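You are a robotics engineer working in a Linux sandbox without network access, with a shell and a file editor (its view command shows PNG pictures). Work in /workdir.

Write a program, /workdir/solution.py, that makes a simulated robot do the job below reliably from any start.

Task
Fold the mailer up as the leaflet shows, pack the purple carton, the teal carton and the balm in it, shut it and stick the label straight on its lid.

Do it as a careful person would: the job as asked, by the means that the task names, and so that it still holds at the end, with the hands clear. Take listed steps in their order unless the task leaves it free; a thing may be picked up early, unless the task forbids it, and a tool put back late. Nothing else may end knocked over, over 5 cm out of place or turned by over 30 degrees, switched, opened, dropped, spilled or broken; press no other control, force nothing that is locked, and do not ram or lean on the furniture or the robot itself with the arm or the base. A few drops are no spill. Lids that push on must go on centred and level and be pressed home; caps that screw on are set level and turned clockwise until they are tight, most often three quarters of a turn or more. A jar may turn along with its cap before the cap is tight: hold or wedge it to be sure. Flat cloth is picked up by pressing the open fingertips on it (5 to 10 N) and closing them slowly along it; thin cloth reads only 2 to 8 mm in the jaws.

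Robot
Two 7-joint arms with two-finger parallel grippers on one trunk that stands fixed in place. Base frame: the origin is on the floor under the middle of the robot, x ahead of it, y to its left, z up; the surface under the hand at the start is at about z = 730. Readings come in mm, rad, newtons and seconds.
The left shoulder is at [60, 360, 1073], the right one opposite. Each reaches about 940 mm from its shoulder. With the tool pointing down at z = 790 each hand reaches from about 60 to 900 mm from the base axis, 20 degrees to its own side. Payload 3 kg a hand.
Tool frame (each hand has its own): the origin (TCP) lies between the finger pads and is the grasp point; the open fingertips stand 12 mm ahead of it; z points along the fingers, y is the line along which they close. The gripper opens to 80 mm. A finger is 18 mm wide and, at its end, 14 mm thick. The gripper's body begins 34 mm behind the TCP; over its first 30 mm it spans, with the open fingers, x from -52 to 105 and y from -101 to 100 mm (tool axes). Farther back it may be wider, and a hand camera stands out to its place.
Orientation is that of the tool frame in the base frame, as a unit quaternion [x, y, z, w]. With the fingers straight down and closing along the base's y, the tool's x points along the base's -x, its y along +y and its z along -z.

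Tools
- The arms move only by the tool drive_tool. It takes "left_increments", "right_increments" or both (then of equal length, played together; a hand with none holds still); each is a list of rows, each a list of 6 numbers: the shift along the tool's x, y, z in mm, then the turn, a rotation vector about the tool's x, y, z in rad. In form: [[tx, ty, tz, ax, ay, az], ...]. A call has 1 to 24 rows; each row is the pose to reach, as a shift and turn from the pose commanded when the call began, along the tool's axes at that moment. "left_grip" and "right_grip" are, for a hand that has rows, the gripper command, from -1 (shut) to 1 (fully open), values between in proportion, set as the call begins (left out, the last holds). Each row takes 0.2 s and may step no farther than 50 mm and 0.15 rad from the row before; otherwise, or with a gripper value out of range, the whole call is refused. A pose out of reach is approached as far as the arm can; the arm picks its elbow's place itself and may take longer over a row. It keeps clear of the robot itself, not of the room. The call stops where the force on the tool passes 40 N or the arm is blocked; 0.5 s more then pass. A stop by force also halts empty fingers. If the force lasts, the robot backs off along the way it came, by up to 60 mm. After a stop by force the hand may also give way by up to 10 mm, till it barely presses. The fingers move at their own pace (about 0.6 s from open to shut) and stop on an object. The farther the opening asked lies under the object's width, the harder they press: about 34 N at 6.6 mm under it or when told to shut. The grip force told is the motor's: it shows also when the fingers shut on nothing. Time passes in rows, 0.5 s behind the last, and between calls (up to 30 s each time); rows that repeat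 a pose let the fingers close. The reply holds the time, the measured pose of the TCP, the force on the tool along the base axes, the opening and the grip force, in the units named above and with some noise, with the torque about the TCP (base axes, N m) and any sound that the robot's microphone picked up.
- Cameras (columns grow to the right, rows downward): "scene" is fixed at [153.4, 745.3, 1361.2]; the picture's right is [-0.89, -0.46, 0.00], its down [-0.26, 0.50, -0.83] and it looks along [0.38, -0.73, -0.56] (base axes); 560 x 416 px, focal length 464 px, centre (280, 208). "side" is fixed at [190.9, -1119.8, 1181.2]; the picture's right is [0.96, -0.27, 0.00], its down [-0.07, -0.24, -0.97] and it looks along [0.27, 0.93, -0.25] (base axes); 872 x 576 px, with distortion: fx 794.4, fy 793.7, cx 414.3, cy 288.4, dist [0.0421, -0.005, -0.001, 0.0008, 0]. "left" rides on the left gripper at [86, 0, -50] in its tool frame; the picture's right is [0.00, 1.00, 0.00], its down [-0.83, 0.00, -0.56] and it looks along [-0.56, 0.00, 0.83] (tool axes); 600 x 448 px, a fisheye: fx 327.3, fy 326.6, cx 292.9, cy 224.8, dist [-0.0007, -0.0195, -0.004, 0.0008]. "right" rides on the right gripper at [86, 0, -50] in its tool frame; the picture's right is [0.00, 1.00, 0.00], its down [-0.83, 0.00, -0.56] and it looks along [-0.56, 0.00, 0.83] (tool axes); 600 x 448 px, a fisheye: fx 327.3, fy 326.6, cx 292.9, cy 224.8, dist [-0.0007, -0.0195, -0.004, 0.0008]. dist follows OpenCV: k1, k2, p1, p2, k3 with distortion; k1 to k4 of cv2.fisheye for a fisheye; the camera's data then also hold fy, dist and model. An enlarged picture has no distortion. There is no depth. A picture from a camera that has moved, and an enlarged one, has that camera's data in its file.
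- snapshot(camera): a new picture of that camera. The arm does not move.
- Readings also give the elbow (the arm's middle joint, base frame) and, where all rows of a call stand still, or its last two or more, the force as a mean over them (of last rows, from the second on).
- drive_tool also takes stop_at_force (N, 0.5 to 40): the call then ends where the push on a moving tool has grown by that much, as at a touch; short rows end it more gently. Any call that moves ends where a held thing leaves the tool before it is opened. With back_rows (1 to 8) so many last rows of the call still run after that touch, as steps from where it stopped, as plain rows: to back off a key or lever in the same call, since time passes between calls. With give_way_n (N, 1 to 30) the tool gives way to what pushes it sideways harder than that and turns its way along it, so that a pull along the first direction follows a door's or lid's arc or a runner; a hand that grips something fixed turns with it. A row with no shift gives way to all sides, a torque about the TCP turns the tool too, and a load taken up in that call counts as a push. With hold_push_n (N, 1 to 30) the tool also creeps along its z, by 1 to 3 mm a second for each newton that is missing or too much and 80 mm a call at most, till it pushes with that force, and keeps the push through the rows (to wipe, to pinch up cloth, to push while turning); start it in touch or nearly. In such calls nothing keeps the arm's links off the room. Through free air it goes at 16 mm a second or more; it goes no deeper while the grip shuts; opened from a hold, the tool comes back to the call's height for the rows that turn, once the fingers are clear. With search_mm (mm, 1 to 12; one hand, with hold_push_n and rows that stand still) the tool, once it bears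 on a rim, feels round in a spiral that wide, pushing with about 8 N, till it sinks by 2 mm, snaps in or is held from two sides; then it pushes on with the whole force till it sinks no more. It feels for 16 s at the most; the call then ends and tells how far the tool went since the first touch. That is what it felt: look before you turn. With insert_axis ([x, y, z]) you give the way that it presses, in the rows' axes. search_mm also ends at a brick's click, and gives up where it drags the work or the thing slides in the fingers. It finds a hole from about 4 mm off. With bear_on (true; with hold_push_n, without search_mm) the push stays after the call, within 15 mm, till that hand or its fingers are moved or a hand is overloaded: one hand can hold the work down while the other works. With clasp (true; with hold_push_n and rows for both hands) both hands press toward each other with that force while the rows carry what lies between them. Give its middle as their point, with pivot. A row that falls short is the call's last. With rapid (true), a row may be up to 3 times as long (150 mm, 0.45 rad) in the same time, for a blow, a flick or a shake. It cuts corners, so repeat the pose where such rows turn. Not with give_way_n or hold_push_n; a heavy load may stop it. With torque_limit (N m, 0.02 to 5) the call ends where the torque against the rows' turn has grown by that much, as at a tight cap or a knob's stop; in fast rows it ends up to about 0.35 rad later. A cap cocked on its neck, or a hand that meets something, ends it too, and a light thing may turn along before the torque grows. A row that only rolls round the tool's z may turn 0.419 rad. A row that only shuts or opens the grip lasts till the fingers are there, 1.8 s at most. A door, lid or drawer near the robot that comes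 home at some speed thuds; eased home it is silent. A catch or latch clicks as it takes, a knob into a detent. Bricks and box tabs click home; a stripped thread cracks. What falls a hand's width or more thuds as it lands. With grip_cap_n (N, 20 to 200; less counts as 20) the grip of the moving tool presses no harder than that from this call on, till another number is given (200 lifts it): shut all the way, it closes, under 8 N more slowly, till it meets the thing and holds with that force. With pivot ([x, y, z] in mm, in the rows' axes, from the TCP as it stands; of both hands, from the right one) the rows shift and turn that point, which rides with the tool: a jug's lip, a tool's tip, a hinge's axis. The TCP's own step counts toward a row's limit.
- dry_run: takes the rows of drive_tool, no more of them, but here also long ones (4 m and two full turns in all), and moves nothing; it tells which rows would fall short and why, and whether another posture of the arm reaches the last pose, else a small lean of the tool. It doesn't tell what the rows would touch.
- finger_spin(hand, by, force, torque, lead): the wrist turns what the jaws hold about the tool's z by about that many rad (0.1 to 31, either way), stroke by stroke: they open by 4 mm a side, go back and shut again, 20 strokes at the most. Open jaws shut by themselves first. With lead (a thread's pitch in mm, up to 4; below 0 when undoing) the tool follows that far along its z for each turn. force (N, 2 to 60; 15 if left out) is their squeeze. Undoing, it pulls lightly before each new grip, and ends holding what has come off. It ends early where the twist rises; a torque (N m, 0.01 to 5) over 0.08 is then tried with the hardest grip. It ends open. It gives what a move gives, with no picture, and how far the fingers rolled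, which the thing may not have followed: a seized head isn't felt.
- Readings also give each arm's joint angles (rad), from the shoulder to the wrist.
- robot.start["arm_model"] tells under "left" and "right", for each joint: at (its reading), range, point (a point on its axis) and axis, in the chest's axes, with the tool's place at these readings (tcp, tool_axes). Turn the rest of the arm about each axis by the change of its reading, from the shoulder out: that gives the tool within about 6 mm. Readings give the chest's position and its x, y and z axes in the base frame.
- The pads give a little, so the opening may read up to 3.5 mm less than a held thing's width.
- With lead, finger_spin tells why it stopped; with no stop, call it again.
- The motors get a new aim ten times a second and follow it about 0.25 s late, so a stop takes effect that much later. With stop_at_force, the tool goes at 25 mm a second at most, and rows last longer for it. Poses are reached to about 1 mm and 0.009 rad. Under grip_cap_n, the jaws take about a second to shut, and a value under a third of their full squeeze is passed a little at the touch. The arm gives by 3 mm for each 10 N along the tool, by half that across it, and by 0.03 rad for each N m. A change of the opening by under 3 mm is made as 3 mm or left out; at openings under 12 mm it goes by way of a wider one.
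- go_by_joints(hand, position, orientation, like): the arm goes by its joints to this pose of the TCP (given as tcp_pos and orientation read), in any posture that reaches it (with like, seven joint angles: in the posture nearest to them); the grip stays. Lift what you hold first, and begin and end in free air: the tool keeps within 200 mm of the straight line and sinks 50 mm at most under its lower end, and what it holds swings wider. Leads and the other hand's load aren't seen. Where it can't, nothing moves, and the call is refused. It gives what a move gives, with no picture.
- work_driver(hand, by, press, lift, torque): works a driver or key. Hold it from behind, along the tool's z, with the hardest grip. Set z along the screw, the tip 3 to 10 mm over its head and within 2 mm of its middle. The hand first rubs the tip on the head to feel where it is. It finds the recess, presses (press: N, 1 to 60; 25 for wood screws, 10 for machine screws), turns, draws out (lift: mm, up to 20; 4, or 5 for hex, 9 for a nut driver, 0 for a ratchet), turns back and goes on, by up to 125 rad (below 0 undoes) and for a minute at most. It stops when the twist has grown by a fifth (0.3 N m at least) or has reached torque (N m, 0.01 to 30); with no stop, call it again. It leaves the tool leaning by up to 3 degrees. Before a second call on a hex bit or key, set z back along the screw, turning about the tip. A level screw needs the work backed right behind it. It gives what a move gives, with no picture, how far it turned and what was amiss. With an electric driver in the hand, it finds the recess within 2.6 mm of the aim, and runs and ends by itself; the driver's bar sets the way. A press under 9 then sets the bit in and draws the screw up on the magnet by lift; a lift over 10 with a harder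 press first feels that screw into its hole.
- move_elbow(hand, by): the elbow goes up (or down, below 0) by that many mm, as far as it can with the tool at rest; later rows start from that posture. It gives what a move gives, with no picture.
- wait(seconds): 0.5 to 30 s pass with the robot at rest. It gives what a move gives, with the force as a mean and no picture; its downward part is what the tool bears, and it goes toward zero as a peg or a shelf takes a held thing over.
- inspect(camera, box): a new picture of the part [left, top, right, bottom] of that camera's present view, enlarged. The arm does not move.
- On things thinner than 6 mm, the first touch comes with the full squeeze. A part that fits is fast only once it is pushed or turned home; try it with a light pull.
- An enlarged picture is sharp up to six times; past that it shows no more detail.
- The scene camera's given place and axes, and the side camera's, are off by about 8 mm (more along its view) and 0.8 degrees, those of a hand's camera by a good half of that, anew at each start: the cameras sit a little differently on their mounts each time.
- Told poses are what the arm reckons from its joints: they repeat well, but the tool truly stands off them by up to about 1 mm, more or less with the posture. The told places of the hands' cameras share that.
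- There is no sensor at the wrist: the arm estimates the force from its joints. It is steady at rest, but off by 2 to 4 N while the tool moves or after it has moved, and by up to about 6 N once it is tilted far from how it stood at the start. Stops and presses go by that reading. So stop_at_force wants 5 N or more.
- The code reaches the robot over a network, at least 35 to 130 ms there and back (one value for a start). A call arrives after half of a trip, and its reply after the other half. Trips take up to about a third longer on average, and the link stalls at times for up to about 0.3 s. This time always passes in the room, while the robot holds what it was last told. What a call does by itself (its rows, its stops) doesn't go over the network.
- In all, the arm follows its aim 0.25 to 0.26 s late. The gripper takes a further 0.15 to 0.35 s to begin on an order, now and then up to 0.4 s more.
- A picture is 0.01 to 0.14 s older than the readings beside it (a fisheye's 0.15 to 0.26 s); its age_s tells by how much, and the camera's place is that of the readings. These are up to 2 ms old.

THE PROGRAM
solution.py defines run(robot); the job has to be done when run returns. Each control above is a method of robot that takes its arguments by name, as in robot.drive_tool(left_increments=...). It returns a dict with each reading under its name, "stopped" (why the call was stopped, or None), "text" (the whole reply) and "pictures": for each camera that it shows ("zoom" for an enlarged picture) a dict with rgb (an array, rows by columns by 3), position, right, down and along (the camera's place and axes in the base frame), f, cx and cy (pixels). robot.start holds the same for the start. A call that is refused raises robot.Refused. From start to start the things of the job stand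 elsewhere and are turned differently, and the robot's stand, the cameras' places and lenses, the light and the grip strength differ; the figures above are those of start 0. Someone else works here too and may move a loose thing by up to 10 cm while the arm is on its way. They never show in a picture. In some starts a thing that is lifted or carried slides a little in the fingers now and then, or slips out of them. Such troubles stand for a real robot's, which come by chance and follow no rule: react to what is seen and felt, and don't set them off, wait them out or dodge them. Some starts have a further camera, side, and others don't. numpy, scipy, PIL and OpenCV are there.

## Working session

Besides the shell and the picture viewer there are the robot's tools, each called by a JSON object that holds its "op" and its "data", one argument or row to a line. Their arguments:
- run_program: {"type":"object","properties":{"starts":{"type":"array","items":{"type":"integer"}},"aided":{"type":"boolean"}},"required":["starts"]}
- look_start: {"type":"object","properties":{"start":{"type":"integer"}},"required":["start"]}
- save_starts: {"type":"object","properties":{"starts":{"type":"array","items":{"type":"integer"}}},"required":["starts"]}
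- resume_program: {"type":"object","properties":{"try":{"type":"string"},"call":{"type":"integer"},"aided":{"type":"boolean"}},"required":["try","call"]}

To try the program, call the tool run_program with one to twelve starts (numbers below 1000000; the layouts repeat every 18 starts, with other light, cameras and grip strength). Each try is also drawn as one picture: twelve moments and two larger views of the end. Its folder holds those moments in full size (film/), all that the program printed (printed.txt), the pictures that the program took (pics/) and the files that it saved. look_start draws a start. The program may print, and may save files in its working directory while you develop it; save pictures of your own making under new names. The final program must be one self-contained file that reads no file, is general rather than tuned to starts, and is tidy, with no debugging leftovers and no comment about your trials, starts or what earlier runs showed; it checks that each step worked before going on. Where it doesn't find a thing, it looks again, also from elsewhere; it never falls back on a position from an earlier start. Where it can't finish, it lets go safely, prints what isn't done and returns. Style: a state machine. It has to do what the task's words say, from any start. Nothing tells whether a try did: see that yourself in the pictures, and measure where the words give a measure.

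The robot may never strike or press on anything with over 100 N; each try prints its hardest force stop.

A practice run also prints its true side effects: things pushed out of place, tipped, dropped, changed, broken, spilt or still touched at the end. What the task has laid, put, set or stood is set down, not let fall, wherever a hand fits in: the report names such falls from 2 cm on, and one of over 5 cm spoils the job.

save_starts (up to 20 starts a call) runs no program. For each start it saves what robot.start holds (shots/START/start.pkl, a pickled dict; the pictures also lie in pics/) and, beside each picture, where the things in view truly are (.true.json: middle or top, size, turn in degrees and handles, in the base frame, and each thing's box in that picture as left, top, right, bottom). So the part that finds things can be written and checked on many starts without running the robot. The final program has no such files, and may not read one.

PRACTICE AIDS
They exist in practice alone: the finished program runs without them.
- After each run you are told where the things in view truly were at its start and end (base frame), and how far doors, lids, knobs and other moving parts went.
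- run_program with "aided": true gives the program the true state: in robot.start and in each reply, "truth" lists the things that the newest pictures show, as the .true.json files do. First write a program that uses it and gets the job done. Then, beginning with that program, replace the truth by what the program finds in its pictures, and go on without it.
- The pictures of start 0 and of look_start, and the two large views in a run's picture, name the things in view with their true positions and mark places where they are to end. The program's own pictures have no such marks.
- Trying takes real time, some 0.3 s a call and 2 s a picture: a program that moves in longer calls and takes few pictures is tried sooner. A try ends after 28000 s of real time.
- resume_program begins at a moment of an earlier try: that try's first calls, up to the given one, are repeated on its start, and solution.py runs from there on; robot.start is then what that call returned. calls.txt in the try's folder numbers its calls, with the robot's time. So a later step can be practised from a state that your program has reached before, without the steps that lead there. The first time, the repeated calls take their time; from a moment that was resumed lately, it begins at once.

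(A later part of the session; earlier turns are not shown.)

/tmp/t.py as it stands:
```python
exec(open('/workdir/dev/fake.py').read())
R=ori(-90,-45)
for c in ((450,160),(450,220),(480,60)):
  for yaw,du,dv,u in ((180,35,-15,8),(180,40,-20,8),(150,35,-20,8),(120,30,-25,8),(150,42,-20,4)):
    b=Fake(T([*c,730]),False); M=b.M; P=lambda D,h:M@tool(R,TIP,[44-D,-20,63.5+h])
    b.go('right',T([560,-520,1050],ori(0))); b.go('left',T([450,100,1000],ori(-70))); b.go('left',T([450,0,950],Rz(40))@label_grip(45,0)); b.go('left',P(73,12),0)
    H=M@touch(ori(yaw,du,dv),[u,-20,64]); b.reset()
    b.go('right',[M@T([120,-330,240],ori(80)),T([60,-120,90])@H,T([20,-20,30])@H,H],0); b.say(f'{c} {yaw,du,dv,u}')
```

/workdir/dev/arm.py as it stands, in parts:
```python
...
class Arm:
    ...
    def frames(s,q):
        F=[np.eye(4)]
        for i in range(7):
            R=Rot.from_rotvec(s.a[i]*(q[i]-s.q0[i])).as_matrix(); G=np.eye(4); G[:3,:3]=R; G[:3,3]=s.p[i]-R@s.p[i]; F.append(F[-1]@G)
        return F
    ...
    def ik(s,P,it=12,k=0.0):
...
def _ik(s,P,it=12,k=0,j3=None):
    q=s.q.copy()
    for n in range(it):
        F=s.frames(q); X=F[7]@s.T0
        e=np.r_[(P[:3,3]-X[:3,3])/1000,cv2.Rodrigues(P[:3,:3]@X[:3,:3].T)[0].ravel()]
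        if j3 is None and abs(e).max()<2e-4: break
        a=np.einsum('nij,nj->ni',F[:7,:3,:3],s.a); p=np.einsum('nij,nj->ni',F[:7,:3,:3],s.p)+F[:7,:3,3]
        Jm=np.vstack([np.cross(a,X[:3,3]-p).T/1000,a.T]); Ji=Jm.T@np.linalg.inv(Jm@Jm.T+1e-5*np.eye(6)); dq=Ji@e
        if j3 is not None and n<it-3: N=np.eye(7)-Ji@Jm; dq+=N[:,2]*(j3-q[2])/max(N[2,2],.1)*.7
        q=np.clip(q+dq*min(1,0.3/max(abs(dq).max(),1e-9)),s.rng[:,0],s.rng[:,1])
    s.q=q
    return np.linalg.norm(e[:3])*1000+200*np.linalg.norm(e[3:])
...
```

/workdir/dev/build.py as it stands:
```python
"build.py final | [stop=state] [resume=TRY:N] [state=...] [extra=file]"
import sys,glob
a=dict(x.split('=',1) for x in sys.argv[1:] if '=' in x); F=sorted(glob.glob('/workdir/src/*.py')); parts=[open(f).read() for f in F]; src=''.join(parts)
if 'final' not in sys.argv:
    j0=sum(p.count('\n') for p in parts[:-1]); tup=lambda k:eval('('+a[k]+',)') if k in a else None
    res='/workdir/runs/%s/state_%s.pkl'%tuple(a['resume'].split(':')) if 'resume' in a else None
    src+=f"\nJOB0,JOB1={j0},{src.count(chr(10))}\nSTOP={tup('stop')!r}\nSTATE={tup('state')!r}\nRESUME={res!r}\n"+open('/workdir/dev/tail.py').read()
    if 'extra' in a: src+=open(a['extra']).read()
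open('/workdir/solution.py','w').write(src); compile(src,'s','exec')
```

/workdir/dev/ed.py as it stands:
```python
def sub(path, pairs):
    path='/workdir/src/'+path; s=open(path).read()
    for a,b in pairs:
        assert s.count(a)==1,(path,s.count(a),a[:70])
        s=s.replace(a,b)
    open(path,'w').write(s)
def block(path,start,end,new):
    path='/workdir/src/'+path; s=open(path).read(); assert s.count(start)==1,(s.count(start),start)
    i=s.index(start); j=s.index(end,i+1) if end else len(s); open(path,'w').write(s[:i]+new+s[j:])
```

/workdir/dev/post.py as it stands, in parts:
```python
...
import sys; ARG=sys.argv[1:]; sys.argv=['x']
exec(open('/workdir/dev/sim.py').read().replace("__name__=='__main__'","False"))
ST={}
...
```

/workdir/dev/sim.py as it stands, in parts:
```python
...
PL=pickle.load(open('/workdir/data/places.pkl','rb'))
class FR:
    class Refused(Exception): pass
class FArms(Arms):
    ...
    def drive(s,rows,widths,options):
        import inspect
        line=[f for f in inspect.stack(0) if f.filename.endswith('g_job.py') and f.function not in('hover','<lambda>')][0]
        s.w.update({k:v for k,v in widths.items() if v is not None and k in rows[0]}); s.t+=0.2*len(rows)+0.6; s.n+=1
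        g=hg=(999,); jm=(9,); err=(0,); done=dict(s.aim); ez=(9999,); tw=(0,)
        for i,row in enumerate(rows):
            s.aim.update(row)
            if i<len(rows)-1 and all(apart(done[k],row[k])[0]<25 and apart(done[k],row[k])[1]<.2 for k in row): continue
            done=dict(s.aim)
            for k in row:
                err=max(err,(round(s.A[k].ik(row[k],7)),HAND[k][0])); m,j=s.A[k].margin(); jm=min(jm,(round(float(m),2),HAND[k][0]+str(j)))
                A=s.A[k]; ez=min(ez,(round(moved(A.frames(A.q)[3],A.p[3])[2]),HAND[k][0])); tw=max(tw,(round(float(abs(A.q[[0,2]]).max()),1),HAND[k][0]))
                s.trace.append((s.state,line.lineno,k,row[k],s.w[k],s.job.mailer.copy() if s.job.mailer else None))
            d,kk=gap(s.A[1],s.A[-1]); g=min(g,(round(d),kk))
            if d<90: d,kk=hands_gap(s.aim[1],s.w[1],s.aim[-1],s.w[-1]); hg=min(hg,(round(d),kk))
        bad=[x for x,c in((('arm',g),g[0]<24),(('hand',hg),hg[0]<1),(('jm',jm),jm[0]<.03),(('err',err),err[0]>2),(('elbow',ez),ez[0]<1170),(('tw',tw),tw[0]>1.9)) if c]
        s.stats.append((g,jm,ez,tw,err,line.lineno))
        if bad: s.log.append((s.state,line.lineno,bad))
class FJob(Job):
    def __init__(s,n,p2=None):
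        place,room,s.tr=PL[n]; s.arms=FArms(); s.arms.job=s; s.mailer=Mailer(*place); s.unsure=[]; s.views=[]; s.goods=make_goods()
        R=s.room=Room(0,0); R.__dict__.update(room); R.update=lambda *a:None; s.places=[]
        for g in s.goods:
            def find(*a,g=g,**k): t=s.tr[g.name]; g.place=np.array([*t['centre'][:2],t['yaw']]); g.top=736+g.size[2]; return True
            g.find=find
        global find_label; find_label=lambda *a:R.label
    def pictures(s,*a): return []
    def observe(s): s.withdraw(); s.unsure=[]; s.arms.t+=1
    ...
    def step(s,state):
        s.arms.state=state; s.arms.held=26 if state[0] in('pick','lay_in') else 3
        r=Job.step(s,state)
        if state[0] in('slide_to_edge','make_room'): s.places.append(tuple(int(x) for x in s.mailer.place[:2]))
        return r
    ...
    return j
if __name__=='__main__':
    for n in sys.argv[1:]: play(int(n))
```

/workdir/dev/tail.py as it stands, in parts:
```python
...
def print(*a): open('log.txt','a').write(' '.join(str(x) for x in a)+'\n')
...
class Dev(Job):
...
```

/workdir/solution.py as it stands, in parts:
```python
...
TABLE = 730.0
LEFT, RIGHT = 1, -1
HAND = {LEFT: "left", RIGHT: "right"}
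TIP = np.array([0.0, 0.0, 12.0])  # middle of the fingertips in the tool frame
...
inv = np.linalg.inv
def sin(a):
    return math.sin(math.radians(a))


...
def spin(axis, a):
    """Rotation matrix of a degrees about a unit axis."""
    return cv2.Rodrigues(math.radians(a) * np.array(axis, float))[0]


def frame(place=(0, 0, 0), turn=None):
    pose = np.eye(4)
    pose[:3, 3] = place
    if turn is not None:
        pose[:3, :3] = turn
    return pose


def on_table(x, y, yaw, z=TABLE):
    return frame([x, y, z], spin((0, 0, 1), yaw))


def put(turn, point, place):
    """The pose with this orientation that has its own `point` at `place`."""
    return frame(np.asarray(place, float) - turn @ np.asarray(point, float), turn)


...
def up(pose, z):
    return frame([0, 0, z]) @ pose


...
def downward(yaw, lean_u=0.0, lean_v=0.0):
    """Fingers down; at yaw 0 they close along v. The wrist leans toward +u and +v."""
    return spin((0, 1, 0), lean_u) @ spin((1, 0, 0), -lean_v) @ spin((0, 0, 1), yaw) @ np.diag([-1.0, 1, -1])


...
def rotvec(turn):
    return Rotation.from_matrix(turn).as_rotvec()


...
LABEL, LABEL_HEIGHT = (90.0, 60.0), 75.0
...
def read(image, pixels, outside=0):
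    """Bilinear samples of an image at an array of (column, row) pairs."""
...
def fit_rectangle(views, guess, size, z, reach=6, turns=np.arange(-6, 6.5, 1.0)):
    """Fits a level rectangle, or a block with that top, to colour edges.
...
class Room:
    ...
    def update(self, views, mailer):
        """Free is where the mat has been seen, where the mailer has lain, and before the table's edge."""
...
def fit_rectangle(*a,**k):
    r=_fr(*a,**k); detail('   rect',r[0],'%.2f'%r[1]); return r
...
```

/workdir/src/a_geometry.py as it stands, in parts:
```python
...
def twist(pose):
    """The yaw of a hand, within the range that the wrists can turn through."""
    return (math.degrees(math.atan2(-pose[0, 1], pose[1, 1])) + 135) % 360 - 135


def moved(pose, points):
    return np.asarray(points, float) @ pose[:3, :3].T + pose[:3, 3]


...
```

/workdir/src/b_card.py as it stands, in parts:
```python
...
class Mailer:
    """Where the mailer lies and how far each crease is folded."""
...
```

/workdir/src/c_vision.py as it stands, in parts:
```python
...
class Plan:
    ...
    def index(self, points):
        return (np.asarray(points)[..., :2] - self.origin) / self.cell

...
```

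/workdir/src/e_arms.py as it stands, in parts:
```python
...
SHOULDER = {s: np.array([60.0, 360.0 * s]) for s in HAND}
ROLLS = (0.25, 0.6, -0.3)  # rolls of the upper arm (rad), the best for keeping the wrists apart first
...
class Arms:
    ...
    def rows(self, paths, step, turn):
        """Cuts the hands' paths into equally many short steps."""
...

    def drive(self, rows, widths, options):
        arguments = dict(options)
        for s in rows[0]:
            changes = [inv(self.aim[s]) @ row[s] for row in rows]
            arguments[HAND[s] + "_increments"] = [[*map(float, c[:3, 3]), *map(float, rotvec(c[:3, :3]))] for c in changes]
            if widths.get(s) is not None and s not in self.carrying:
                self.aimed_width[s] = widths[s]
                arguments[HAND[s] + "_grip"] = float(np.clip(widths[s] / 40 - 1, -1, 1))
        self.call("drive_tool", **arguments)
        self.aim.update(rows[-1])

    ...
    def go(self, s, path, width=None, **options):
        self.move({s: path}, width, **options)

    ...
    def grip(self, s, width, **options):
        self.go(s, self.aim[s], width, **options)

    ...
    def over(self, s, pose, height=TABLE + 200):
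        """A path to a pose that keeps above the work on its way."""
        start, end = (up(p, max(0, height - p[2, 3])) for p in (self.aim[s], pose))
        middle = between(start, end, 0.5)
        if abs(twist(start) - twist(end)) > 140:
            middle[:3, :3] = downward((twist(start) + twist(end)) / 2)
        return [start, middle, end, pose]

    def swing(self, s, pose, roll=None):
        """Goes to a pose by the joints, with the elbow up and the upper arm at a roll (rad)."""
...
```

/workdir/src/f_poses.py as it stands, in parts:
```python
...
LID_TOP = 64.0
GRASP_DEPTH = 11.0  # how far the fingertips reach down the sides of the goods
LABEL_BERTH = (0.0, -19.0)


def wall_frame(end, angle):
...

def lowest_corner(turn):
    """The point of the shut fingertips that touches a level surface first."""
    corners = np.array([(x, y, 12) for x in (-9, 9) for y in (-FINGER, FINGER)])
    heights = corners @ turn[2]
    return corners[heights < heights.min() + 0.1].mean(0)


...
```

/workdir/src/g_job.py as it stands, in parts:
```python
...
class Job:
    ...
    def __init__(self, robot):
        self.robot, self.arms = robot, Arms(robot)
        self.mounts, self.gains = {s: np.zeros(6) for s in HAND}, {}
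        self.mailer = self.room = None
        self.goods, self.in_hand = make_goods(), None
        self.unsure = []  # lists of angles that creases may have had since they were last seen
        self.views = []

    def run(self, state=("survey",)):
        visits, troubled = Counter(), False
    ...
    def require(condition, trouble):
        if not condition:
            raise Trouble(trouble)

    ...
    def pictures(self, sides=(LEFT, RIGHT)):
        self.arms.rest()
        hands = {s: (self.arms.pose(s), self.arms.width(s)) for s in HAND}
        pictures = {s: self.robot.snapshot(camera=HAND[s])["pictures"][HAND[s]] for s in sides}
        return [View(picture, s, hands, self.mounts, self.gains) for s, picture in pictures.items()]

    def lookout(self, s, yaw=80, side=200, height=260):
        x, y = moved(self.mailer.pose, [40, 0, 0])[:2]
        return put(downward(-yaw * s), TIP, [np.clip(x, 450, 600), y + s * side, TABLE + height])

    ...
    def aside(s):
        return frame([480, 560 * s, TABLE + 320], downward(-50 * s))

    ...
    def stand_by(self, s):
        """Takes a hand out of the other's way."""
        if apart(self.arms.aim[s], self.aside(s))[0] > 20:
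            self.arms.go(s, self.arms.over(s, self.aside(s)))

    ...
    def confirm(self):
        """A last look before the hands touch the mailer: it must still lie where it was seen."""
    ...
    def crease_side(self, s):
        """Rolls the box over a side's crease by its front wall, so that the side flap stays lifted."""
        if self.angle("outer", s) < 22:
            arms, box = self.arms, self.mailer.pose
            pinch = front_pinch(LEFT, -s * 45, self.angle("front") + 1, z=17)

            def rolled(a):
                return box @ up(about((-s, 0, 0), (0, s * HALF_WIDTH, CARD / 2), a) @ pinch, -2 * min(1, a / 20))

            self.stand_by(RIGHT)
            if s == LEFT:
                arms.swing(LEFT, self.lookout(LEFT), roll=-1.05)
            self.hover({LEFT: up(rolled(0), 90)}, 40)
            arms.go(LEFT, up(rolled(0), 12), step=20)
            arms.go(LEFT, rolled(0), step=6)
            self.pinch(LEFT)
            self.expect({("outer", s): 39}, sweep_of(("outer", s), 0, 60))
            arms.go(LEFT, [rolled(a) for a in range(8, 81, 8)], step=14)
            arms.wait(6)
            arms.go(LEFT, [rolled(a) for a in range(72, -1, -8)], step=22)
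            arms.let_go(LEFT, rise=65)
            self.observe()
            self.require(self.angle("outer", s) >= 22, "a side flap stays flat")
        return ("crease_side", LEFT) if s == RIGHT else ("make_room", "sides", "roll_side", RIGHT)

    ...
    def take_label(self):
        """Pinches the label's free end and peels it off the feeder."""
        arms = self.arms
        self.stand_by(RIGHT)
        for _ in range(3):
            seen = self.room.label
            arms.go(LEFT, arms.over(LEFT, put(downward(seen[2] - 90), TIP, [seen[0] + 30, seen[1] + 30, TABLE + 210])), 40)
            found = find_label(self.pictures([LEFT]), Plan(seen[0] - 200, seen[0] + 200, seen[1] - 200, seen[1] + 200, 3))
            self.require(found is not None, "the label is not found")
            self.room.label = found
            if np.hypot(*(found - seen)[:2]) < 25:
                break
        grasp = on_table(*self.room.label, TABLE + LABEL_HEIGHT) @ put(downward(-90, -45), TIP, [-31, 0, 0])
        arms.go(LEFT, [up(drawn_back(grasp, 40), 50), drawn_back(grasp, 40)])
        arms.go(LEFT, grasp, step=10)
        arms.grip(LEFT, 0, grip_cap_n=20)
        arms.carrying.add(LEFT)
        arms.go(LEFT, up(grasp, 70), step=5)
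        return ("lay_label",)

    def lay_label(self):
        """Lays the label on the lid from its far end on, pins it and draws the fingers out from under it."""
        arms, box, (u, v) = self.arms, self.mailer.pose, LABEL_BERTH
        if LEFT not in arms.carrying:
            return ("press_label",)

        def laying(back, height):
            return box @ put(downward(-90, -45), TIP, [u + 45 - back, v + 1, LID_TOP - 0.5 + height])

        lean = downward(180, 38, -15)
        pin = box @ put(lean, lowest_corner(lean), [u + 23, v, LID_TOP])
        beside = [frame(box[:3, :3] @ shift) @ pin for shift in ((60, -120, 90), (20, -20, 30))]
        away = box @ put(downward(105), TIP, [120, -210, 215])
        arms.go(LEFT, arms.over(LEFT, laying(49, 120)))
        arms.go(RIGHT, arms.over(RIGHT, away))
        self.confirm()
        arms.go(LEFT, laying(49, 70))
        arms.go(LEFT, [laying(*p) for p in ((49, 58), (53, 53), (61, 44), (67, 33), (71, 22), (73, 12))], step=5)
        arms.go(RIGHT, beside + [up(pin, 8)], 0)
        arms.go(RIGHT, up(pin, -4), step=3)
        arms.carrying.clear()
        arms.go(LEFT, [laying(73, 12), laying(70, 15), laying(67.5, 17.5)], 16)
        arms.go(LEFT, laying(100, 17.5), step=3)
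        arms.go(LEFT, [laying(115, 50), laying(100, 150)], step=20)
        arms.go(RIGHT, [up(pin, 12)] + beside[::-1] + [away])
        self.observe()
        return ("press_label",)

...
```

View /workdir/v/a.png

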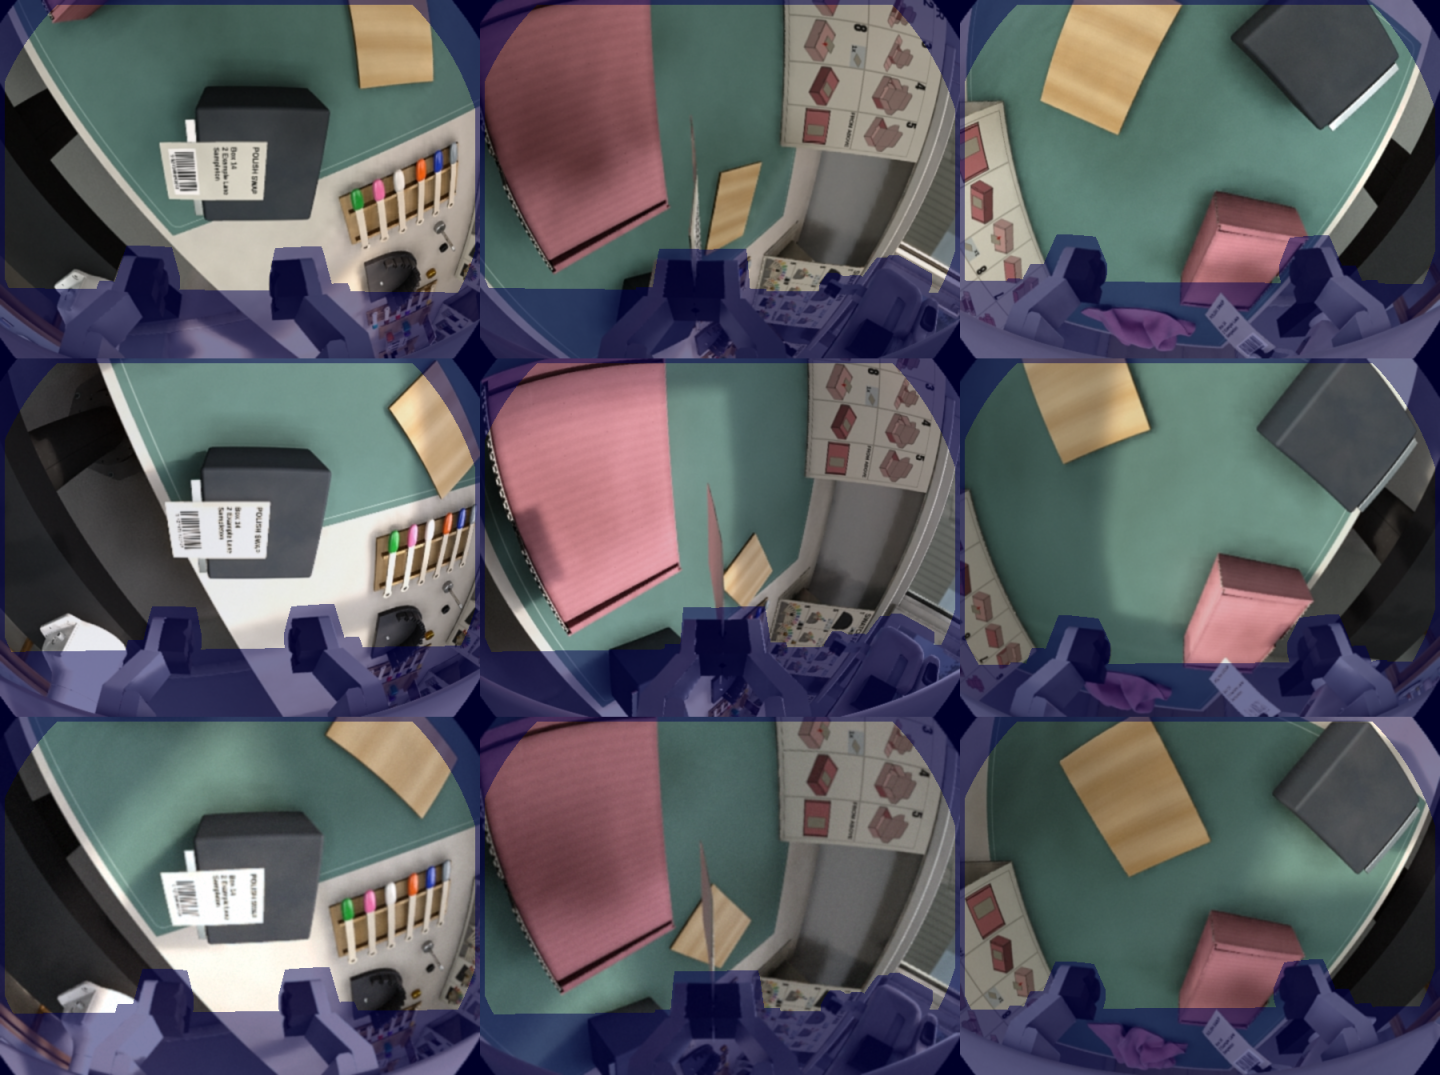

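```bash
cd /workdir && cat > /tmp/e.py <<'E'
exec(open('dev/ed.py').read())
block('e_arms.py','    def drive(self, rows','            if widths.get(s)','''    def increments(self, s, poses):
        changes = [inv(self.aim[s]) @ pose for pose in poses]
        return {HAND[s] + "_increments": [[*map(float, c[:3, 3]), *map(float, rotvec(c[:3, :3]))] for c in changes]}

    def reaches(self, s, poses):
        return "fall short" not in self.robot.dry_run(**self.increments(s, poses))["text"]

    def drive(self, rows, widths, options):
        arguments = dict(options)
        for s in rows[0]:
            arguments.update(self.increments(s, [row[s] for row in rows]))
''')
sub('f_poses.py',[('def lowest_corner(','''def label_pinch(place, slant):
    """Fingers that lean back from a label's end, and by `slant` to the left within the plane of their pads."""
    return put(downward(-90, -45) @ spin((0, 1, 0), -slant), TIP, place)


def lowest_corner(''')])
block('g_job.py','        grasp = on_table(*self.room.label, TABLE','        arms.go(LEFT, laying(49, 70))','''        label = on_table(*self.room.label, TABLE + LABEL_HEIGHT)
        for self.slant in (0, 12, 18, 22, 26):
            grasp = label @ label_pinch([-31, 0, 0], self.slant)
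            if arms.reaches(LEFT, [frame([-5, -5, z]) @ grasp for z in (70, 0)]):
                break
        arms.go(LEFT, [up(grasp, 70), up(grasp, 35)], 62)
        arms.go(LEFT, grasp, step=10)
        arms.grip(LEFT, 0, grip_cap_n=20)
        arms.go(LEFT, up(grasp, 70), step=5)
        carried = self.mailer.pose @ label_pinch([*LABEL_BERTH, 200], self.slant)
        arms.go(LEFT, [frame([40, 40, 125]) @ grasp, carried])
        arms.swing(RIGHT, self.aside(RIGHT))
        arms.go(RIGHT, arms.over(RIGHT, self.mailer.pose @ BESIDE_LID))
        _, contrast = fit_rectangle(self.pictures([RIGHT]), self.room.label, LABEL, label[2, 3])
        self.require(contrast < 0.25, "the label is still on the feeder")
        arms.carrying.add(LEFT)
        return ("lay_label",)

    def lay_label(self):
        """Lays the label on the lid from its far end on, pins it and draws the fingers out from under it."""
        arms, box, (u, v) = self.arms, self.mailer.pose, LABEL_BERTH
        if LEFT not in arms.carrying:
            return ("press_label",)

        def laying(back, height):
            return box @ label_pinch([u + 45 - back, v + 1, LID_TOP - 0.5 + height + 6.5 * sin(self.slant)], self.slant)

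        lean, away = downward(180, 38, -15), box @ BESIDE_LID
        pin = box @ put(lean, lowest_corner(lean), [u + 23, v, LID_TOP])
        beside = [frame(box[:3, :3] @ shift) @ pin for shift in ((60, -120, 90), (20, -20, 30))]
        arms.go(LEFT, arms.over(LEFT, laying(49, 120)))
        arms.go(RIGHT, arms.over(RIGHT, away))
        self.confirm()
''')
sub('g_job.py',[("""        self.stand_by(RIGHT)
        for _ in range(3):
            seen""","""        self.stand_by(RIGHT)
        arms.swing(RIGHT, self.aside(RIGHT), roll=2.0)  # leans the right upper arm away from the left wrist
        for _ in range(3):
            seen"""),("        self.views = []\n\n    def run","        self.views, self.slant = [], 0\n\n    def run")])
sub('f_poses.py',[("LABEL_BERTH = (0.0, -19.0)\n","LABEL_BERTH = (0.0, -19.0)\nBESIDE_LID = put(downward(105), TIP, [120, -210, 215])\n")])
E
python /tmp/e.py && python dev/build.py && python -m pyflakes solution.py 2>/dev/null | head; python - <<'E'
s=open('/workdir/dev/sim.py').read()
s=s.replace("g.find=find","g.find=find; g.shows=lambda *a:True").replace("def pictures(s,*a): return []","def pictures(s,*a): return [None]").replace("global find_label;","global find_label,fit_rectangle; fit_rectangle=lambda *a:(0,0);").replace("    held=3\n","    held=3\n    def reaches(s,*a): return s.job.slant>=SL\n").replace("class FR:","SL=22\nclass FR:")
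open('/workdir/dev/sim.py','w').write(s)
E
python dev/sim.py 5 16
```

```text
== 5 [(355, 130), (455, 95), (470, 100), (470, 100), (460, 115)] t=671 calls=295
   fold_ears 1 405 jm(0.0,l7) err(22,l)
   fold_ears 1 161 jm(0.0,l7) err(3,l)
   shut_lid 653 elbow(1160,r)
   shut_lid 654 elbow(1169,r)
   take_label 676 arm(-46,(5,4))
   take_label 687 arm(-9,(6,4))
   take_label 688 arm(9,(5,4))
   take_label 689 arm(10,(5,4))
   take_label 690 arm(2,(5,4))
   take_label 692 arm(11,(5,4)) jm(0.0,l5) err(22,l)
   lay_label 712 jm(0.0,l5) err(24,l)
   lay_label 715 jm(0.0,l5) err(30,l)
   lay_label 716 jm(0.0,l5) err(27,l)
   lay_label 720 jm(0.0,l5) err(26,l)
   lay_label 721 jm(0.0,l5) err(15,l)
   lay_label 722 jm(0.0,l5)
   lay_label 98 jm(0.0,l5) err(216,l)
== 16 [(480, 130), (470, 80), (475, 120), (475, 120), (460, 115)] t=658 calls=290
   fold_ears 1 405 jm(0.0,l7) err(12,l)
   fold_ears 1 161 jm(0.0,l7) err(3,l)
   pick 1 543 elbow(1160,r)
   pick 1 544 elbow(1160,r)
   pick 2 517 elbow(1145,r)
   pick 2 542 elbow(1099,r)
   pick 2 543 elbow(1077,r)
   pick 2 544 elbow(1077,r)
   lay_in 2 556 elbow(1115,r)
   shut_lid 653 elbow(1160,r)
   shut_lid 654 elbow(1169,r)
   take_label 687 arm(17,(5,4))
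   take_label 688 arm(18,(5,4))
   take_label 689 arm(19,(5,4))
   take_label 690 arm(13,(5,4))
   take_label 692 jm(0.0,l5) err(20,l)
   lay_label 712 jm(0.0,l5) err(23,l)
   lay_label 715 jm(0.0,l5) err(33,l)
   lay_label 716 jm(0.0,l5) err(30,l)
   lay_label 720 jm(0.0,l5) err(29,l)
   lay_label 721 jm(0.0,l5) err(17,l)
   lay_label 722 jm(0.0,l5)
   lay_label 98 jm(0.0,l5) err(223,l)
```

```bash
cd /workdir && cat > /tmp/z.py <<'E'
import sys; ARG=sys.argv[1:]; sys.argv=['x']
exec(open('/workdir/dev/sim.py').read().replace("__name__=='__main__'","False"))
def swing(s,k,P,roll=ROLLS[0]):
    b=-k*math.atan2(*(P[:2,3]-SHOULDER[k])[::-1]); A=s.A[k]; A.q=np.array([b-roll,0,roll,2.3,0,.9,b+k*math.radians(twist(P))]); A.ik(P,25,j3=roll); s.aim[k]=P
FArms.swing=swing
od=FArms.drive
def drive(s,rows,w,o):
    od(s,rows,w,o)
    if 1 in rows[0]: print(s.stats[-1][5],np.round(s.A[1].q,2).tolist(),s.stats[-1][0])
FArms.drive=drive
print(Arm('left').rng)
for SL in (0,22):
    j=FJob(5); A=j.arms; j.mailer=Mailer(460,115,0); A.swing(1,j.lookout(1)); A.swing(-1,j.lookout(-1)); j.observe=lambda:None
    j.step(('take_label',)); j.step(('lay_label',)); print()
E
python /tmp/z.py
```

```text
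[[-2.9  2.9]
 [-1.7  1.7]
 [-2.9  2.9]
 [ 0.1  3. ]
 [-2.9  2.9]
 [-0.6  3.1]
 [-3.6  2.1]]
676 [0.51, 0.53, 0.7, 1.79, -0.4, 0.97, 0.09] (226, (6, 8))
687 [1.13, 0.76, 0.36, 1.63, -1.12, 1.25, 0.78] (229, (6, 8))
688 [1.15, 0.83, 0.34, 1.61, -1.14, 1.23, 0.81] (310, (7, 8))
689 [1.15, 0.83, 0.34, 1.61, -1.14, 1.23, 0.81] (314, (6, 8))
690 [1.12, 0.7, 0.38, 1.65, -1.09, 1.28, 0.74] (266, (6, 4))
692 [0.54, -0.07, 0.06, 2.61, -1.77, 0.42, 0.67] (252, (6, 4))
712 [0.54, -0.03, 0.07, 2.61, -1.84, 0.43, 0.76] (159, (8, 7))
715 [0.55, 0.11, 0.08, 2.57, -2.02, 0.49, 0.97] (167, (8, 7))
716 [0.58, 0.26, 0.11, 2.57, -2.15, 0.59, 1.17] (194, (8, 7))
720 [0.58, 0.25, 0.11, 2.56, -2.14, 0.58, 1.15] (47, (8, 7))
721 [0.61, 0.21, 0.14, 2.64, -2.1, 0.62, 1.18] (73, (8, 7))
722 [0.59, -0.24, 0.11, 2.76, -1.63, 0.45, 0.62] (100, (8, 7))

676 [0.51, 0.53, 0.7, 1.79, -0.4, 0.97, 0.09] (226, (6, 8))
687 [1.11, 0.62, 0.29, 1.91, -1.51, 0.89, 1.07] (245, (7, 8))
688 [1.13, 0.69, 0.27, 1.88, -1.56, 0.89, 1.13] (348, (7, 8))
689 [1.13, 0.69, 0.27, 1.88, -1.56, 0.89, 1.13] (353, (7, 8))
690 [1.09, 0.54, 0.31, 1.94, -1.46, 0.9, 1.01] (321, (7, 8))
692 [0.64, -0.04, -0.07, 2.52, -2.86, 0.2, 1.77] (310, (7, 8))
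712 [0.65, -0.02, -0.08, 2.54, -2.86, 0.24, 1.79] (184, (8, 7))
715 [0.6, 0.11, -0.02, 2.55, -2.86, 0.38, 1.85] (192, (8, 7))
716 [0.51, 0.24, 0.11, 2.6, -2.86, 0.56, 1.83] (219, (8, 7))
720 [0.46, 0.23, 0.15, 2.59, -2.86, 0.54, 1.82] (54, (8, 7))
721 [0.46, 0.19, 0.2, 2.68, -2.86, 0.58, 1.8] (77, (8, 7))
722 [0.44, -0.21, 0.19, 2.66, -2.82, 0.17, 1.71] (102, (8, 7))
```

```bash
cd /workdir && python - <<'E'
s=open('/workdir/dev/sim.py').read()
i=s.index("    def swing("); j=s.index("    def drive(")
s=s[:i]+"""    def swing(s,k,P,roll=ROLLS[0]):
        b=-k*math.atan2(*(P[:2,3]-SHOULDER[k])[::-1]); A=s.A[k]; A.q=np.array([b-roll,0,roll,2.3,0,.9,b+k*math.radians(twist(P))]); A.ik(P,25,j3=roll); s.aim[k]=P
"""+s[j:]
open('/workdir/dev/sim.py','w').write(s)
E
cat > /tmp/z.py <<'E'
import sys; ARG=sys.argv[1:]; sys.argv=['x']
exec(open('/workdir/dev/sim.py').read().replace("__name__=='__main__'","False"))
od=FArms.drive
def drive(s,rows,w,o):
    od(s,rows,w,o)
    if 1 in rows[0] and s.stats[-1][5] in(689,692,716,722): print('  ',s.stats[-1][5],np.round(s.A[1].q,1),end='')
FArms.drive=drive
for SL in (0,12,22):
  for roll in(-1.2,-.6,0.25,.7,1.1,1.6,2):
    j=FJob(5); A=j.arms; j.mailer=Mailer(460,115,0); A.swing(1,j.lookout(1),roll); A.swing(-1,j.lookout(-1)); j.observe=lambda:None
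    j.step(('take_label',)); j.step(('lay_label',)); S=A.stats; print('\n^',SL,roll,min(a[0] for a in S),min(a[1] for a in S),min(a[2] for a in S))
E
python /tmp/z.py
```

```text
   689 [ 2.2  1.2 -1.   1.7  0.2  0.8  0.1]   692 [ 2.3  0.6 -1.6  2.8 -0.1 -0.2 -0.5]   716 [ 2.   0.9 -1.   2.8  0.  -0.5 -0.3]   722 [ 2.7  0.7 -1.7  2.9  0.1 -0.1 -0.6]
^ 0 -1.2 (47, (8, 7)) (0.09, 'l6') (1145, 'l')
   689 [ 1.7  0.8 -0.3  1.7 -0.7  1.   0.6]   692 [ 1.4 -0.1 -0.8  2.6 -1.8  0.5  0.7]   716 [ 1.4  0.3 -0.7  2.5 -2.2  0.4  1.4]   722 [ 1.5 -0.3 -0.8  2.8 -1.7  0.7  0.6]
^ 0 -0.6 (47, (8, 7)) (0.27, 'l4') (1173, 'r')
   689 [ 1.1  0.8  0.3  1.6 -1.1  1.2  0.8]   692 [ 0.5 -0.1  0.1  2.6 -1.8  0.4  0.7]   716 [ 0.6  0.3  0.1  2.6 -2.1  0.6  1.2]   722 [ 0.6 -0.2  0.1  2.8 -1.6  0.5  0.6]
^ 0 0.25 (47, (8, 7)) (0.28, 'l4') (1173, 'r')
   689 [ 1.   0.9  0.5  1.6 -1.3  1.3  0.8]   692 [ 0.3 -0.1  0.3  2.6 -1.8  0.4  0.7]   716 [ 0.3  0.3  0.4  2.6 -2.1  0.6  1.1]   722 [ 0.3 -0.3  0.4  2.8 -1.6  0.4  0.6]
^ 0 0.7 (47, (8, 7)) (0.28, 'l4') (1173, 'r')
   689 [-0.8 -1.5  1.9  1.7  0.7  0.9 -0.1]   692 [-0.9 -0.5  1.8  2.8  0.8 -0.2 -1.2]   716 [-1.4 -0.7  2.5  2.7  0.6 -0.6 -0.9]   722 [-0.5 -0.7  1.7  2.8  1.1 -0.1 -1.4]
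^ 0 1.1 (47, (8, 7)) (0.02, 'l6') (1077, 'l')
   689 [ 0.8  1.   0.8  1.6 -1.4  1.5  0.9]   692 [-0.2 -0.1  0.8  2.6 -1.8  0.4  0.7]   716 [-0.1  0.4  0.8  2.6 -2.2  0.8  1. ]   722 [-0.2 -0.4  0.8  2.8 -1.5  0.2  0.6]
^ 0 1.6 (47, (8, 7)) (0.28, 'l4') (1173, 'r')
   689 [-1.  -1.1  2.2  1.7  0.   0.8  0.2]   692 [-0.8 -0.7  1.5  2.8 -0.4 -0.2 -0.2]   716 [-1.1 -1.   2.   2.8 -0.2 -0.5 -0. ]   722 [-0.5 -0.7  1.3  2.9 -0.3 -0.1 -0.3]
^ 0 2 (47, (8, 7)) (0.08, 'l6') (1170, 'l')
   689 [ 2.3  1.2 -1.   1.9  0.3  0.5  0.1]   692 [ 2.1  0.5 -1.5  2.9 -0.1 -0.5 -0.7]   716 [ 1.7  0.8 -0.9  2.8  0.  -0.6 -0.4]   722 [ 2.6  0.4 -1.8  3.   0.1 -0.4 -0.8]
^ 12 -1.2 (58, (8, 7)) (0.0, 'l6') (1146, 'l')
   689 [ 1.8  0.8 -0.4  1.8 -0.9  0.7  0.8]   692 [ 1.5 -0.1 -1.   2.6 -2.3  0.3  1. ]   716 [ 1.5  0.4 -0.7  2.5 -2.7  0.4  1.9]   722 [ 1.5 -0.4 -0.9  2.8 -2.1  0.5  0.7]
^ 12 -0.6 (50, (8, 7)) (0.12, 'l5') (1173, 'r')
   689 [ 1.1  0.7  0.3  1.8 -1.3  1.   1. ]   692 [ 0.6 -0.1 -0.   2.6 -2.3  0.2  1.1]   716 [ 0.6  0.2  0.   2.6 -2.6  0.5  1.5]   722 [ 0.6 -0.2  0.   2.7 -2.1  0.3  1. ]
^ 12 0.25 (50, (8, 7)) (0.26, 'l5') (1173, 'r')
   689 [ 1.   0.8  0.5  1.8 -1.5  1.1  1. ]   692 [ 0.3 -0.1  0.2  2.6 -2.3  0.2  1.1]   716 [ 0.3  0.3  0.3  2.6 -2.6  0.6  1.5]   722 [ 0.3 -0.2  0.3  2.7 -2.2  0.2  1.1]
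^ 12 0.7 (50, (8, 7)) (0.29, 'l5') (1173, 'r')
   689 [-0.7 -1.5  1.9  1.8  0.8  0.7 -0.2]   692 [-1.3 -0.2  2.1  2.8  0.5 -0.5 -1.3]   716 [-1.5 -0.7  2.4  2.8  0.1 -0.6 -0.6]   722 [-0.5 -0.4  1.4  3.   0.3 -0.4 -0.9]
^ 12 1.1 (60, (8, 7)) (0.0, 'l6') (1073, 'l')
   689 [ 0.8  0.9  0.8  1.8 -1.6  1.3  1. ]   692 [-0.2 -0.1  0.7  2.5 -2.4  0.2  1.2]   716 [-0.1  0.3  0.7  2.6 -2.5  0.6  1.3]   722 [-0.2 -0.3  0.8  2.7 -2.3  0.1  1.3]
^ 12 1.6 (50, (8, 7)) (0.32, 'l4') (1173, 'r')
   689 [-0.9 -1.1  2.2  1.9  0.1  0.5  0.2]   692 [-1.  -0.6  1.6  2.8 -0.4 -0.5 -0.4]   716 [-1.4 -0.9  2.2  2.8 -0.1 -0.6 -0.3]   722 [-0.5 -0.5  1.4  3.   0.  -0.4 -0.7]
^ 12 2 (58, (8, 7)) (0.0, 'l6') (1172, 'l')
   689 [ 2.4  1.2 -1.   2.   0.4  0.3  0. ]   692 [ 1.8  0.3 -1.2  2.9 -0.3 -0.6 -0.8]   716 [ 1.4  0.7 -0.7  2.9 -0.  -0.6 -0.7]   722 [ 2.1 -0.1 -1.3  3.   0.4 -0.6 -1.4]
^ 22 -1.2 (99, (8, 7)) (0.0, 'l6') (1137, 'l')
   689 [ 1.9  0.8 -0.6  1.9 -1.1  0.5  1. ]   692 [ 1.7 -0.1 -1.1  2.5 -2.8  0.2  1.6]   716 [ 1.1  0.3 -0.4  2.6 -2.9  0.5  2. ]   722 [ 0.9 -0.2 -0.3  2.7 -2.7  0.2  1.5]
^ 22 -0.6 (56, (8, 7)) (0.0, 'l5') (1173, 'r')
   689 [ 1.1  0.7  0.3  1.9 -1.6  0.9  1.1]   692 [ 0.6 -0.  -0.1  2.5 -2.9  0.2  1.8]   716 [ 0.5  0.2  0.1  2.6 -2.9  0.6  1.8]   722 [ 0.4 -0.2  0.2  2.7 -2.8  0.2  1.7]
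^ 22 0.25 (54, (8, 7)) (0.0, 'l5') (1173, 'r')
   689 [ 0.9  0.7  0.5  1.9 -1.7  1.   1.1]   692 [ 0.4 -0.   0.2  2.5 -2.9  0.2  1.8]   716 [ 0.3  0.3  0.3  2.6 -2.9  0.6  1.7]   722 [ 0.3 -0.2  0.4  2.7 -2.9  0.2  1.8]
^ 22 0.7 (53, (8, 7)) (0.0, 'l5') (1173, 'r')
   689 [-0.6 -1.5  2.   1.9  0.9  0.4 -0.3]   692 [-1.7 -0.2  2.3  2.9 -0.  -0.6 -1. ]   716 [-1.9 -0.7  2.6  2.9 -0.  -0.6 -0.8]   722 [-1.2  0.1  2.   3.   0.4 -0.6 -1.4]
^ 22 1.1 (100, (8, 7)) (0.0, 'l6') (1071, 'l')
   689 [ 0.7  0.9  0.8  1.9 -1.8  1.2  1.1]   692 [-0.1 -0.   0.6  2.5 -2.9  0.2  1.9]   716 [-0.1  0.3  0.7  2.6 -2.9  0.6  1.6]   722 [ 0.1 -0.2  0.6  2.6 -2.9  0.2  1.9]
^ 22 1.6 (52, (8, 7)) (0.0, 'l5') (1173, 'r')
   689 [-0.8 -1.2  2.1  2.   0.1  0.2  0.2]   692 [-1.3 -0.4  1.8  2.9 -0.4 -0.6 -0.6]   716 [-1.7 -0.7  2.5  2.9 -0.1 -0.6 -0.7]   722 [-1.   0.1  1.8  3.   0.5 -0.6 -1.4]
^ 22 2 (99, (8, 7)) (0.0, 'l6') (1160, 'l')
```

```bash
cd /workdir && cat > /tmp/z.py <<'E'
import sys; ARG=sys.argv[1:]; sys.argv=['x']
exec(open('/workdir/dev/sim.py').read().replace("__name__=='__main__'","False"))
od=FArms.drive
def drive(s,rows,w,o):
    od(s,rows,w,o)
    if 1 in rows[0] and s.stats[-1][5] in(689,692,716,722) and SHOW: print('  ',s.stats[-1][5],np.round(s.A[1].q,1),end='')
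FArms.drive=drive
def swivel(A,P,n):
    for i in range(abs(n)):
        q=A.q; F=A.frames(q); X=F[7]@A.T0
        a=np.einsum('nij,nj->ni',F[:7,:3,:3],A.a); p=np.einsum('nij,nj->ni',F[:7,:3,:3],A.p)+F[:7,:3,3]
        Jm=np.vstack([np.cross(a,X[:3,3]-p).T/1000,a.T]); N=np.linalg.svd(Jm)[2][-1]
        e=lambda q:moved(A.frames(q)[3],A.p[3])
        N*=np.sign((e(q+N*.01)-e(q))@[.5,.85,0])*np.sign(n); A.q=q+N*.1; A.ik(P,6)
    return e(A.q)
for SL in (0,22,28):
  for n in(0,10,15,20,25):
    SHOW=1
    j=FJob(5); A=j.arms; j.mailer=Mailer(460,115,0); A.swing(1,j.lookout(1)); A.swing(-1,j.lookout(-1)); j.observe=lambda:None
    if n: print(swivel(A.A[1],A.aim[1],n),np.round(A.A[1].q,1))
    j.step(('take_label',)); j.step(('lay_label',)); S=A.stats; print('\n^',SL,n,min(a[0] for a in S),min(a[1] for a in S),min(a[2] for a in S))
E
python /tmp/z.py
```

```text
   689 [ 1.1  0.8  0.3  1.6 -1.1  1.2  0.8]   692 [ 0.5 -0.1  0.1  2.6 -1.8  0.4  0.7]   716 [ 0.6  0.3  0.1  2.6 -2.1  0.6  1.2]   722 [ 0.6 -0.2  0.1  2.8 -1.6  0.5  0.6]
^ 0 0 (47, (8, 7)) (0.28, 'l4') (1173, 'r')
[  74.4  391.5 1397.7] [ 0.5 -0.2 -0.4  2.5 -0.1  0.9 -1.2]
   689 [ 1.6  0.8 -0.2  1.6 -0.8  1.   0.7]   692 [ 1.2 -0.1 -0.6  2.6 -1.8  0.5  0.7]   716 [ 1.2  0.3 -0.5  2.5 -2.2  0.5  1.3]   722 [ 1.3 -0.3 -0.5  2.8 -1.7  0.6  0.6]
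^ 0 10 (47, (8, 7)) (0.27, 'l4') (1173, 'r')
[  79.   425.1 1392.5] [ 0.9 -0.3 -0.8  2.5 -0.3  0.9 -1.1]
   689 [ 1.8  0.9 -0.5  1.7 -0.5  0.9  0.6]   692 [ 1.7 -0.1 -1.   2.6 -1.8  0.5  0.6]   716 [ 1.6  0.4 -0.8  2.5 -2.2  0.3  1.5]   722 [ 1.7 -0.5 -1.   2.8 -1.8  0.8  0.6]
^ 0 15 (47, (8, 7)) (0.26, 'l4') (1173, 'r')
[  87.5  475.1 1377.4] [ 1.2 -0.4 -1.   2.5 -0.5  0.9 -0.9]
   689 [ 2.1  1.  -0.8  1.7 -0.2  0.8  0.4]   692 [ 2.3  0.7 -1.7  2.7 -1.  -0.2  0.3]   716 [ 2.1  1.2 -1.3  2.7 -0.6 -0.6  0.4]   722 [ 2.7  0.7 -2.   2.8 -1.  -0.1  0.2]
^ 0 20 (47, (8, 7)) (0.01, 'l6') (1165, 'l')
[ 103.2  542.6 1340.3] [ 1.4 -0.7 -1.2  2.5 -0.7  1.1 -0.8]
   689 [ 2.3  1.2 -1.   1.7  0.3  0.8  0.1]   692 [ 2.3  0.6 -1.5  2.8  0.  -0.2 -0.6]   716 [ 2.   0.9 -1.   2.8  0.1 -0.5 -0.4]   722 [ 2.7  0.7 -1.7  2.9  0.2 -0.1 -0.6]
^ 0 25 (47, (8, 7)) (0.09, 'l6') (1138, 'l')
   689 [ 1.1  0.7  0.3  1.9 -1.6  0.9  1.1]   692 [ 0.6 -0.  -0.1  2.5 -2.9  0.2  1.8]   716 [ 0.5  0.2  0.1  2.6 -2.9  0.6  1.8]   722 [ 0.4 -0.2  0.2  2.7 -2.8  0.2  1.7]
^ 22 0 (54, (8, 7)) (0.0, 'l5') (1173, 'r')
[  74.4  391.5 1397.7] [ 0.5 -0.2 -0.4  2.5 -0.1  0.9 -1.2]
   689 [ 1.7  0.7 -0.4  1.9 -1.2  0.6  1.1]   692 [ 1.4 -0.1 -0.8  2.5 -2.9  0.2  1.7]   716 [ 1.   0.3 -0.4  2.6 -2.9  0.5  2. ]   722 [ 0.9 -0.2 -0.3  2.7 -2.7  0.2  1.5]
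^ 22 10 (56, (8, 7)) (0.0, 'l5') (1173, 'r')
[  79.   425.1 1392.5] [ 0.9 -0.3 -0.8  2.5 -0.3  0.9 -1.1]
   689 [ 2.   0.9 -0.8  1.9 -0.9  0.4  0.9]   692 [ 2.7  0.1 -2.1  2.5 -2.9  0.2  1.9]   716 [ 2.8 -0.4 -2.3  2.6 -2.9  0.6  1.5]   722 [ 2.9  0.3 -2.4  2.7 -2.9  0.2  2.1]
^ 22 15 (52, (8, 7)) (0.0, 'l1') (1173, 'r')
[  87.5  475.1 1377.4] [ 1.2 -0.4 -1.   2.5 -0.5  0.9 -0.9]
   689 [ 2.3  1.1 -1.   2.  -0.2  0.2  0.5]   692 [ 1.9  0.5 -1.4  2.9 -0.5 -0.6 -0.5]   716 [ 1.4  0.7 -0.7  2.9 -0.1 -0.6 -0.6]   722 [ 2.2 -0.1 -1.3  3.   0.5 -0.6 -1.4]
^ 22 20 (98, (8, 7)) (0.0, 'l6') (1173, 'r')
[ 103.2  542.6 1340.3] [ 1.4 -0.7 -1.2  2.5 -0.7  1.1 -0.8]
   689 [ 2.4  1.3 -1.   2.   0.5  0.3 -0. ]   692 [ 1.8  0.3 -1.2  2.9 -0.2 -0.6 -0.8]   716 [ 1.4  0.7 -0.6  2.9 -0.  -0.6 -0.7]   722 [ 2.1 -0.1 -1.2  3.   0.4 -0.6 -1.4]
^ 22 25 (99, (8, 7)) (0.0, 'l6') (1131, 'l')
   689 [ 1.1  0.7  0.3  1.9 -1.7  0.8  1.2]   692 [ 0.7 -0.  -0.1  2.5 -2.9  0.2  2. ]   716 [ 0.4  0.2  0.2  2.6 -2.9  0.6  1.9]   722 [ 0.6 -0.2  0.1  2.7 -2.9  0.2  1.9]
^ 28 0 (59, (8, 7)) (0.0, 'l5') (1173, 'r')
[  74.4  391.5 1397.7] [ 0.5 -0.2 -0.4  2.5 -0.1  0.9 -1.2]
   689 [ 1.7  0.7 -0.4  1.9 -1.4  0.5  1.2]   692 [ 1.5 -0.1 -1.   2.5 -2.9  0.2  1.9]   716 [ 0.9  0.2 -0.2  2.6 -2.9  0.6  2.1]   722 [ 0.8 -0.2 -0.2  2.7 -2.9  0.2  1.8]
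^ 28 10 (61, (8, 7)) (0.0, 'l5') (1173, 'r')
[  79.   425.1 1392.5] [ 0.9 -0.3 -0.8  2.5 -0.3  0.9 -1.1]
   689 [ 2.1  0.9 -0.8  2.  -0.9  0.3  1. ]   692 [ 1.9 -0.3 -1.5  2.6 -2.8  0.3  1.3]   716 [ 2.4 -0.7 -2.   2.6 -2.9  0.7  1.2]   722 [ 1.6 -0.5 -1.2  2.8 -2.5  0.4  1. ]
^ 28 15 (52, (8, 7)) (0.0, 'l5') (1173, 'r')
[  87.5  475.1 1377.4] [ 1.2 -0.4 -1.   2.5 -0.5  0.9 -0.9]
   689 [ 2.3  1.1 -1.   2.  -0.2  0.1  0.5]   692 [ 1.7  0.4 -1.3  2.9 -0.4 -0.6 -0.6]   716 [ 1.2  0.7 -0.6  2.9 -0.1 -0.6 -0.8]   722 [ 1.5 -0.  -0.8  3.   0.1 -0.6 -1.2]
^ 28 20 (104, (8, 7)) (0.0, 'l4') (1173, 'r')
[ 103.2  542.6 1340.3] [ 1.4 -0.7 -1.2  2.5 -0.7  1.1 -0.8]
   689 [ 2.4  1.3 -1.   2.   0.5  0.2 -0.1]   692 [ 1.6  0.3 -1.1  2.9 -0.3 -0.6 -0.8]   716 [ 1.2  0.6 -0.5  2.9 -0.1 -0.6 -0.8]   722 [ 1.5 -0.  -0.7  3.   0.1 -0.6 -1.2]
^ 28 25 (104, (8, 7)) (0.0, 'l4') (1128, 'l')
```

```bash
cd /workdir && cat > /tmp/x.py <<'E'

def exp(s):
    A=s.arms; L={5:(307,-256,16),11:(354,-224,19)}
    s.stand_by(RIGHT)
    for x,y,roll in ((480,-560,2.0),(430,-620,1.8),(430,-680,1.7)):
        A.go(LEFT,A.over(LEFT,put(downward(-90),TIP,[450,100,TABLE+210])))
        A.swing(LEFT,A.aim[LEFT]); A.swing(RIGHT,frame([x,y,TABLE+320],downward(50)),roll); print(x,y,'roll',roll,A.last['right_joint angles'],A.last['right_elbow'])
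        for n,seen in L.items():
            A.go(LEFT,put(downward(seen[2]-90),TIP,[seen[0]+30,seen[1]+30,TABLE+210]))
            o=[]
            for lean,off in((45,0),(45,19),(40,19),(35,19),(30,19)):
              for phi in range(0,30,2):
                grasp=on_table(*seen,TABLE+LABEL_HEIGHT)@put(downward(-90,-lean)@spin((0,1,0),-phi),TIP,[-31,off,0])
                if A.reaches(LEFT,[up(grasp,70),grasp]): break
              o.append(f"lean{lean},{off}:phi{phi}")
            print('   ',n,*o)
    A.go(LEFT,A.over(LEFT,put(downward(-90),TIP,[450,100,TABLE+210]))); A.swing(RIGHT,s.aside(RIGHT))
    A.go(LEFT,label_pinch([400,-150,TABLE+200],10))
    for x,y,yaw in((460,124,-3),(460,115,0),(460,80,0),(450,65,0),(460,115,5)):
        for phi in range(6,40,1):
            if not A.reaches(LEFT,[on_table(x,y,yaw)@label_pinch([45-b,0,64+h],phi) for b,h in((49,130),(49,70),(73,14),(100,19),(115,50),(100,150))]): break
        print('lay',x,y,yaw,'fails at',phi)
Dev.exp=exp
E
python dev/build.py state="'exp'" extra=/tmp/x.py
```

```text
(no output)
```

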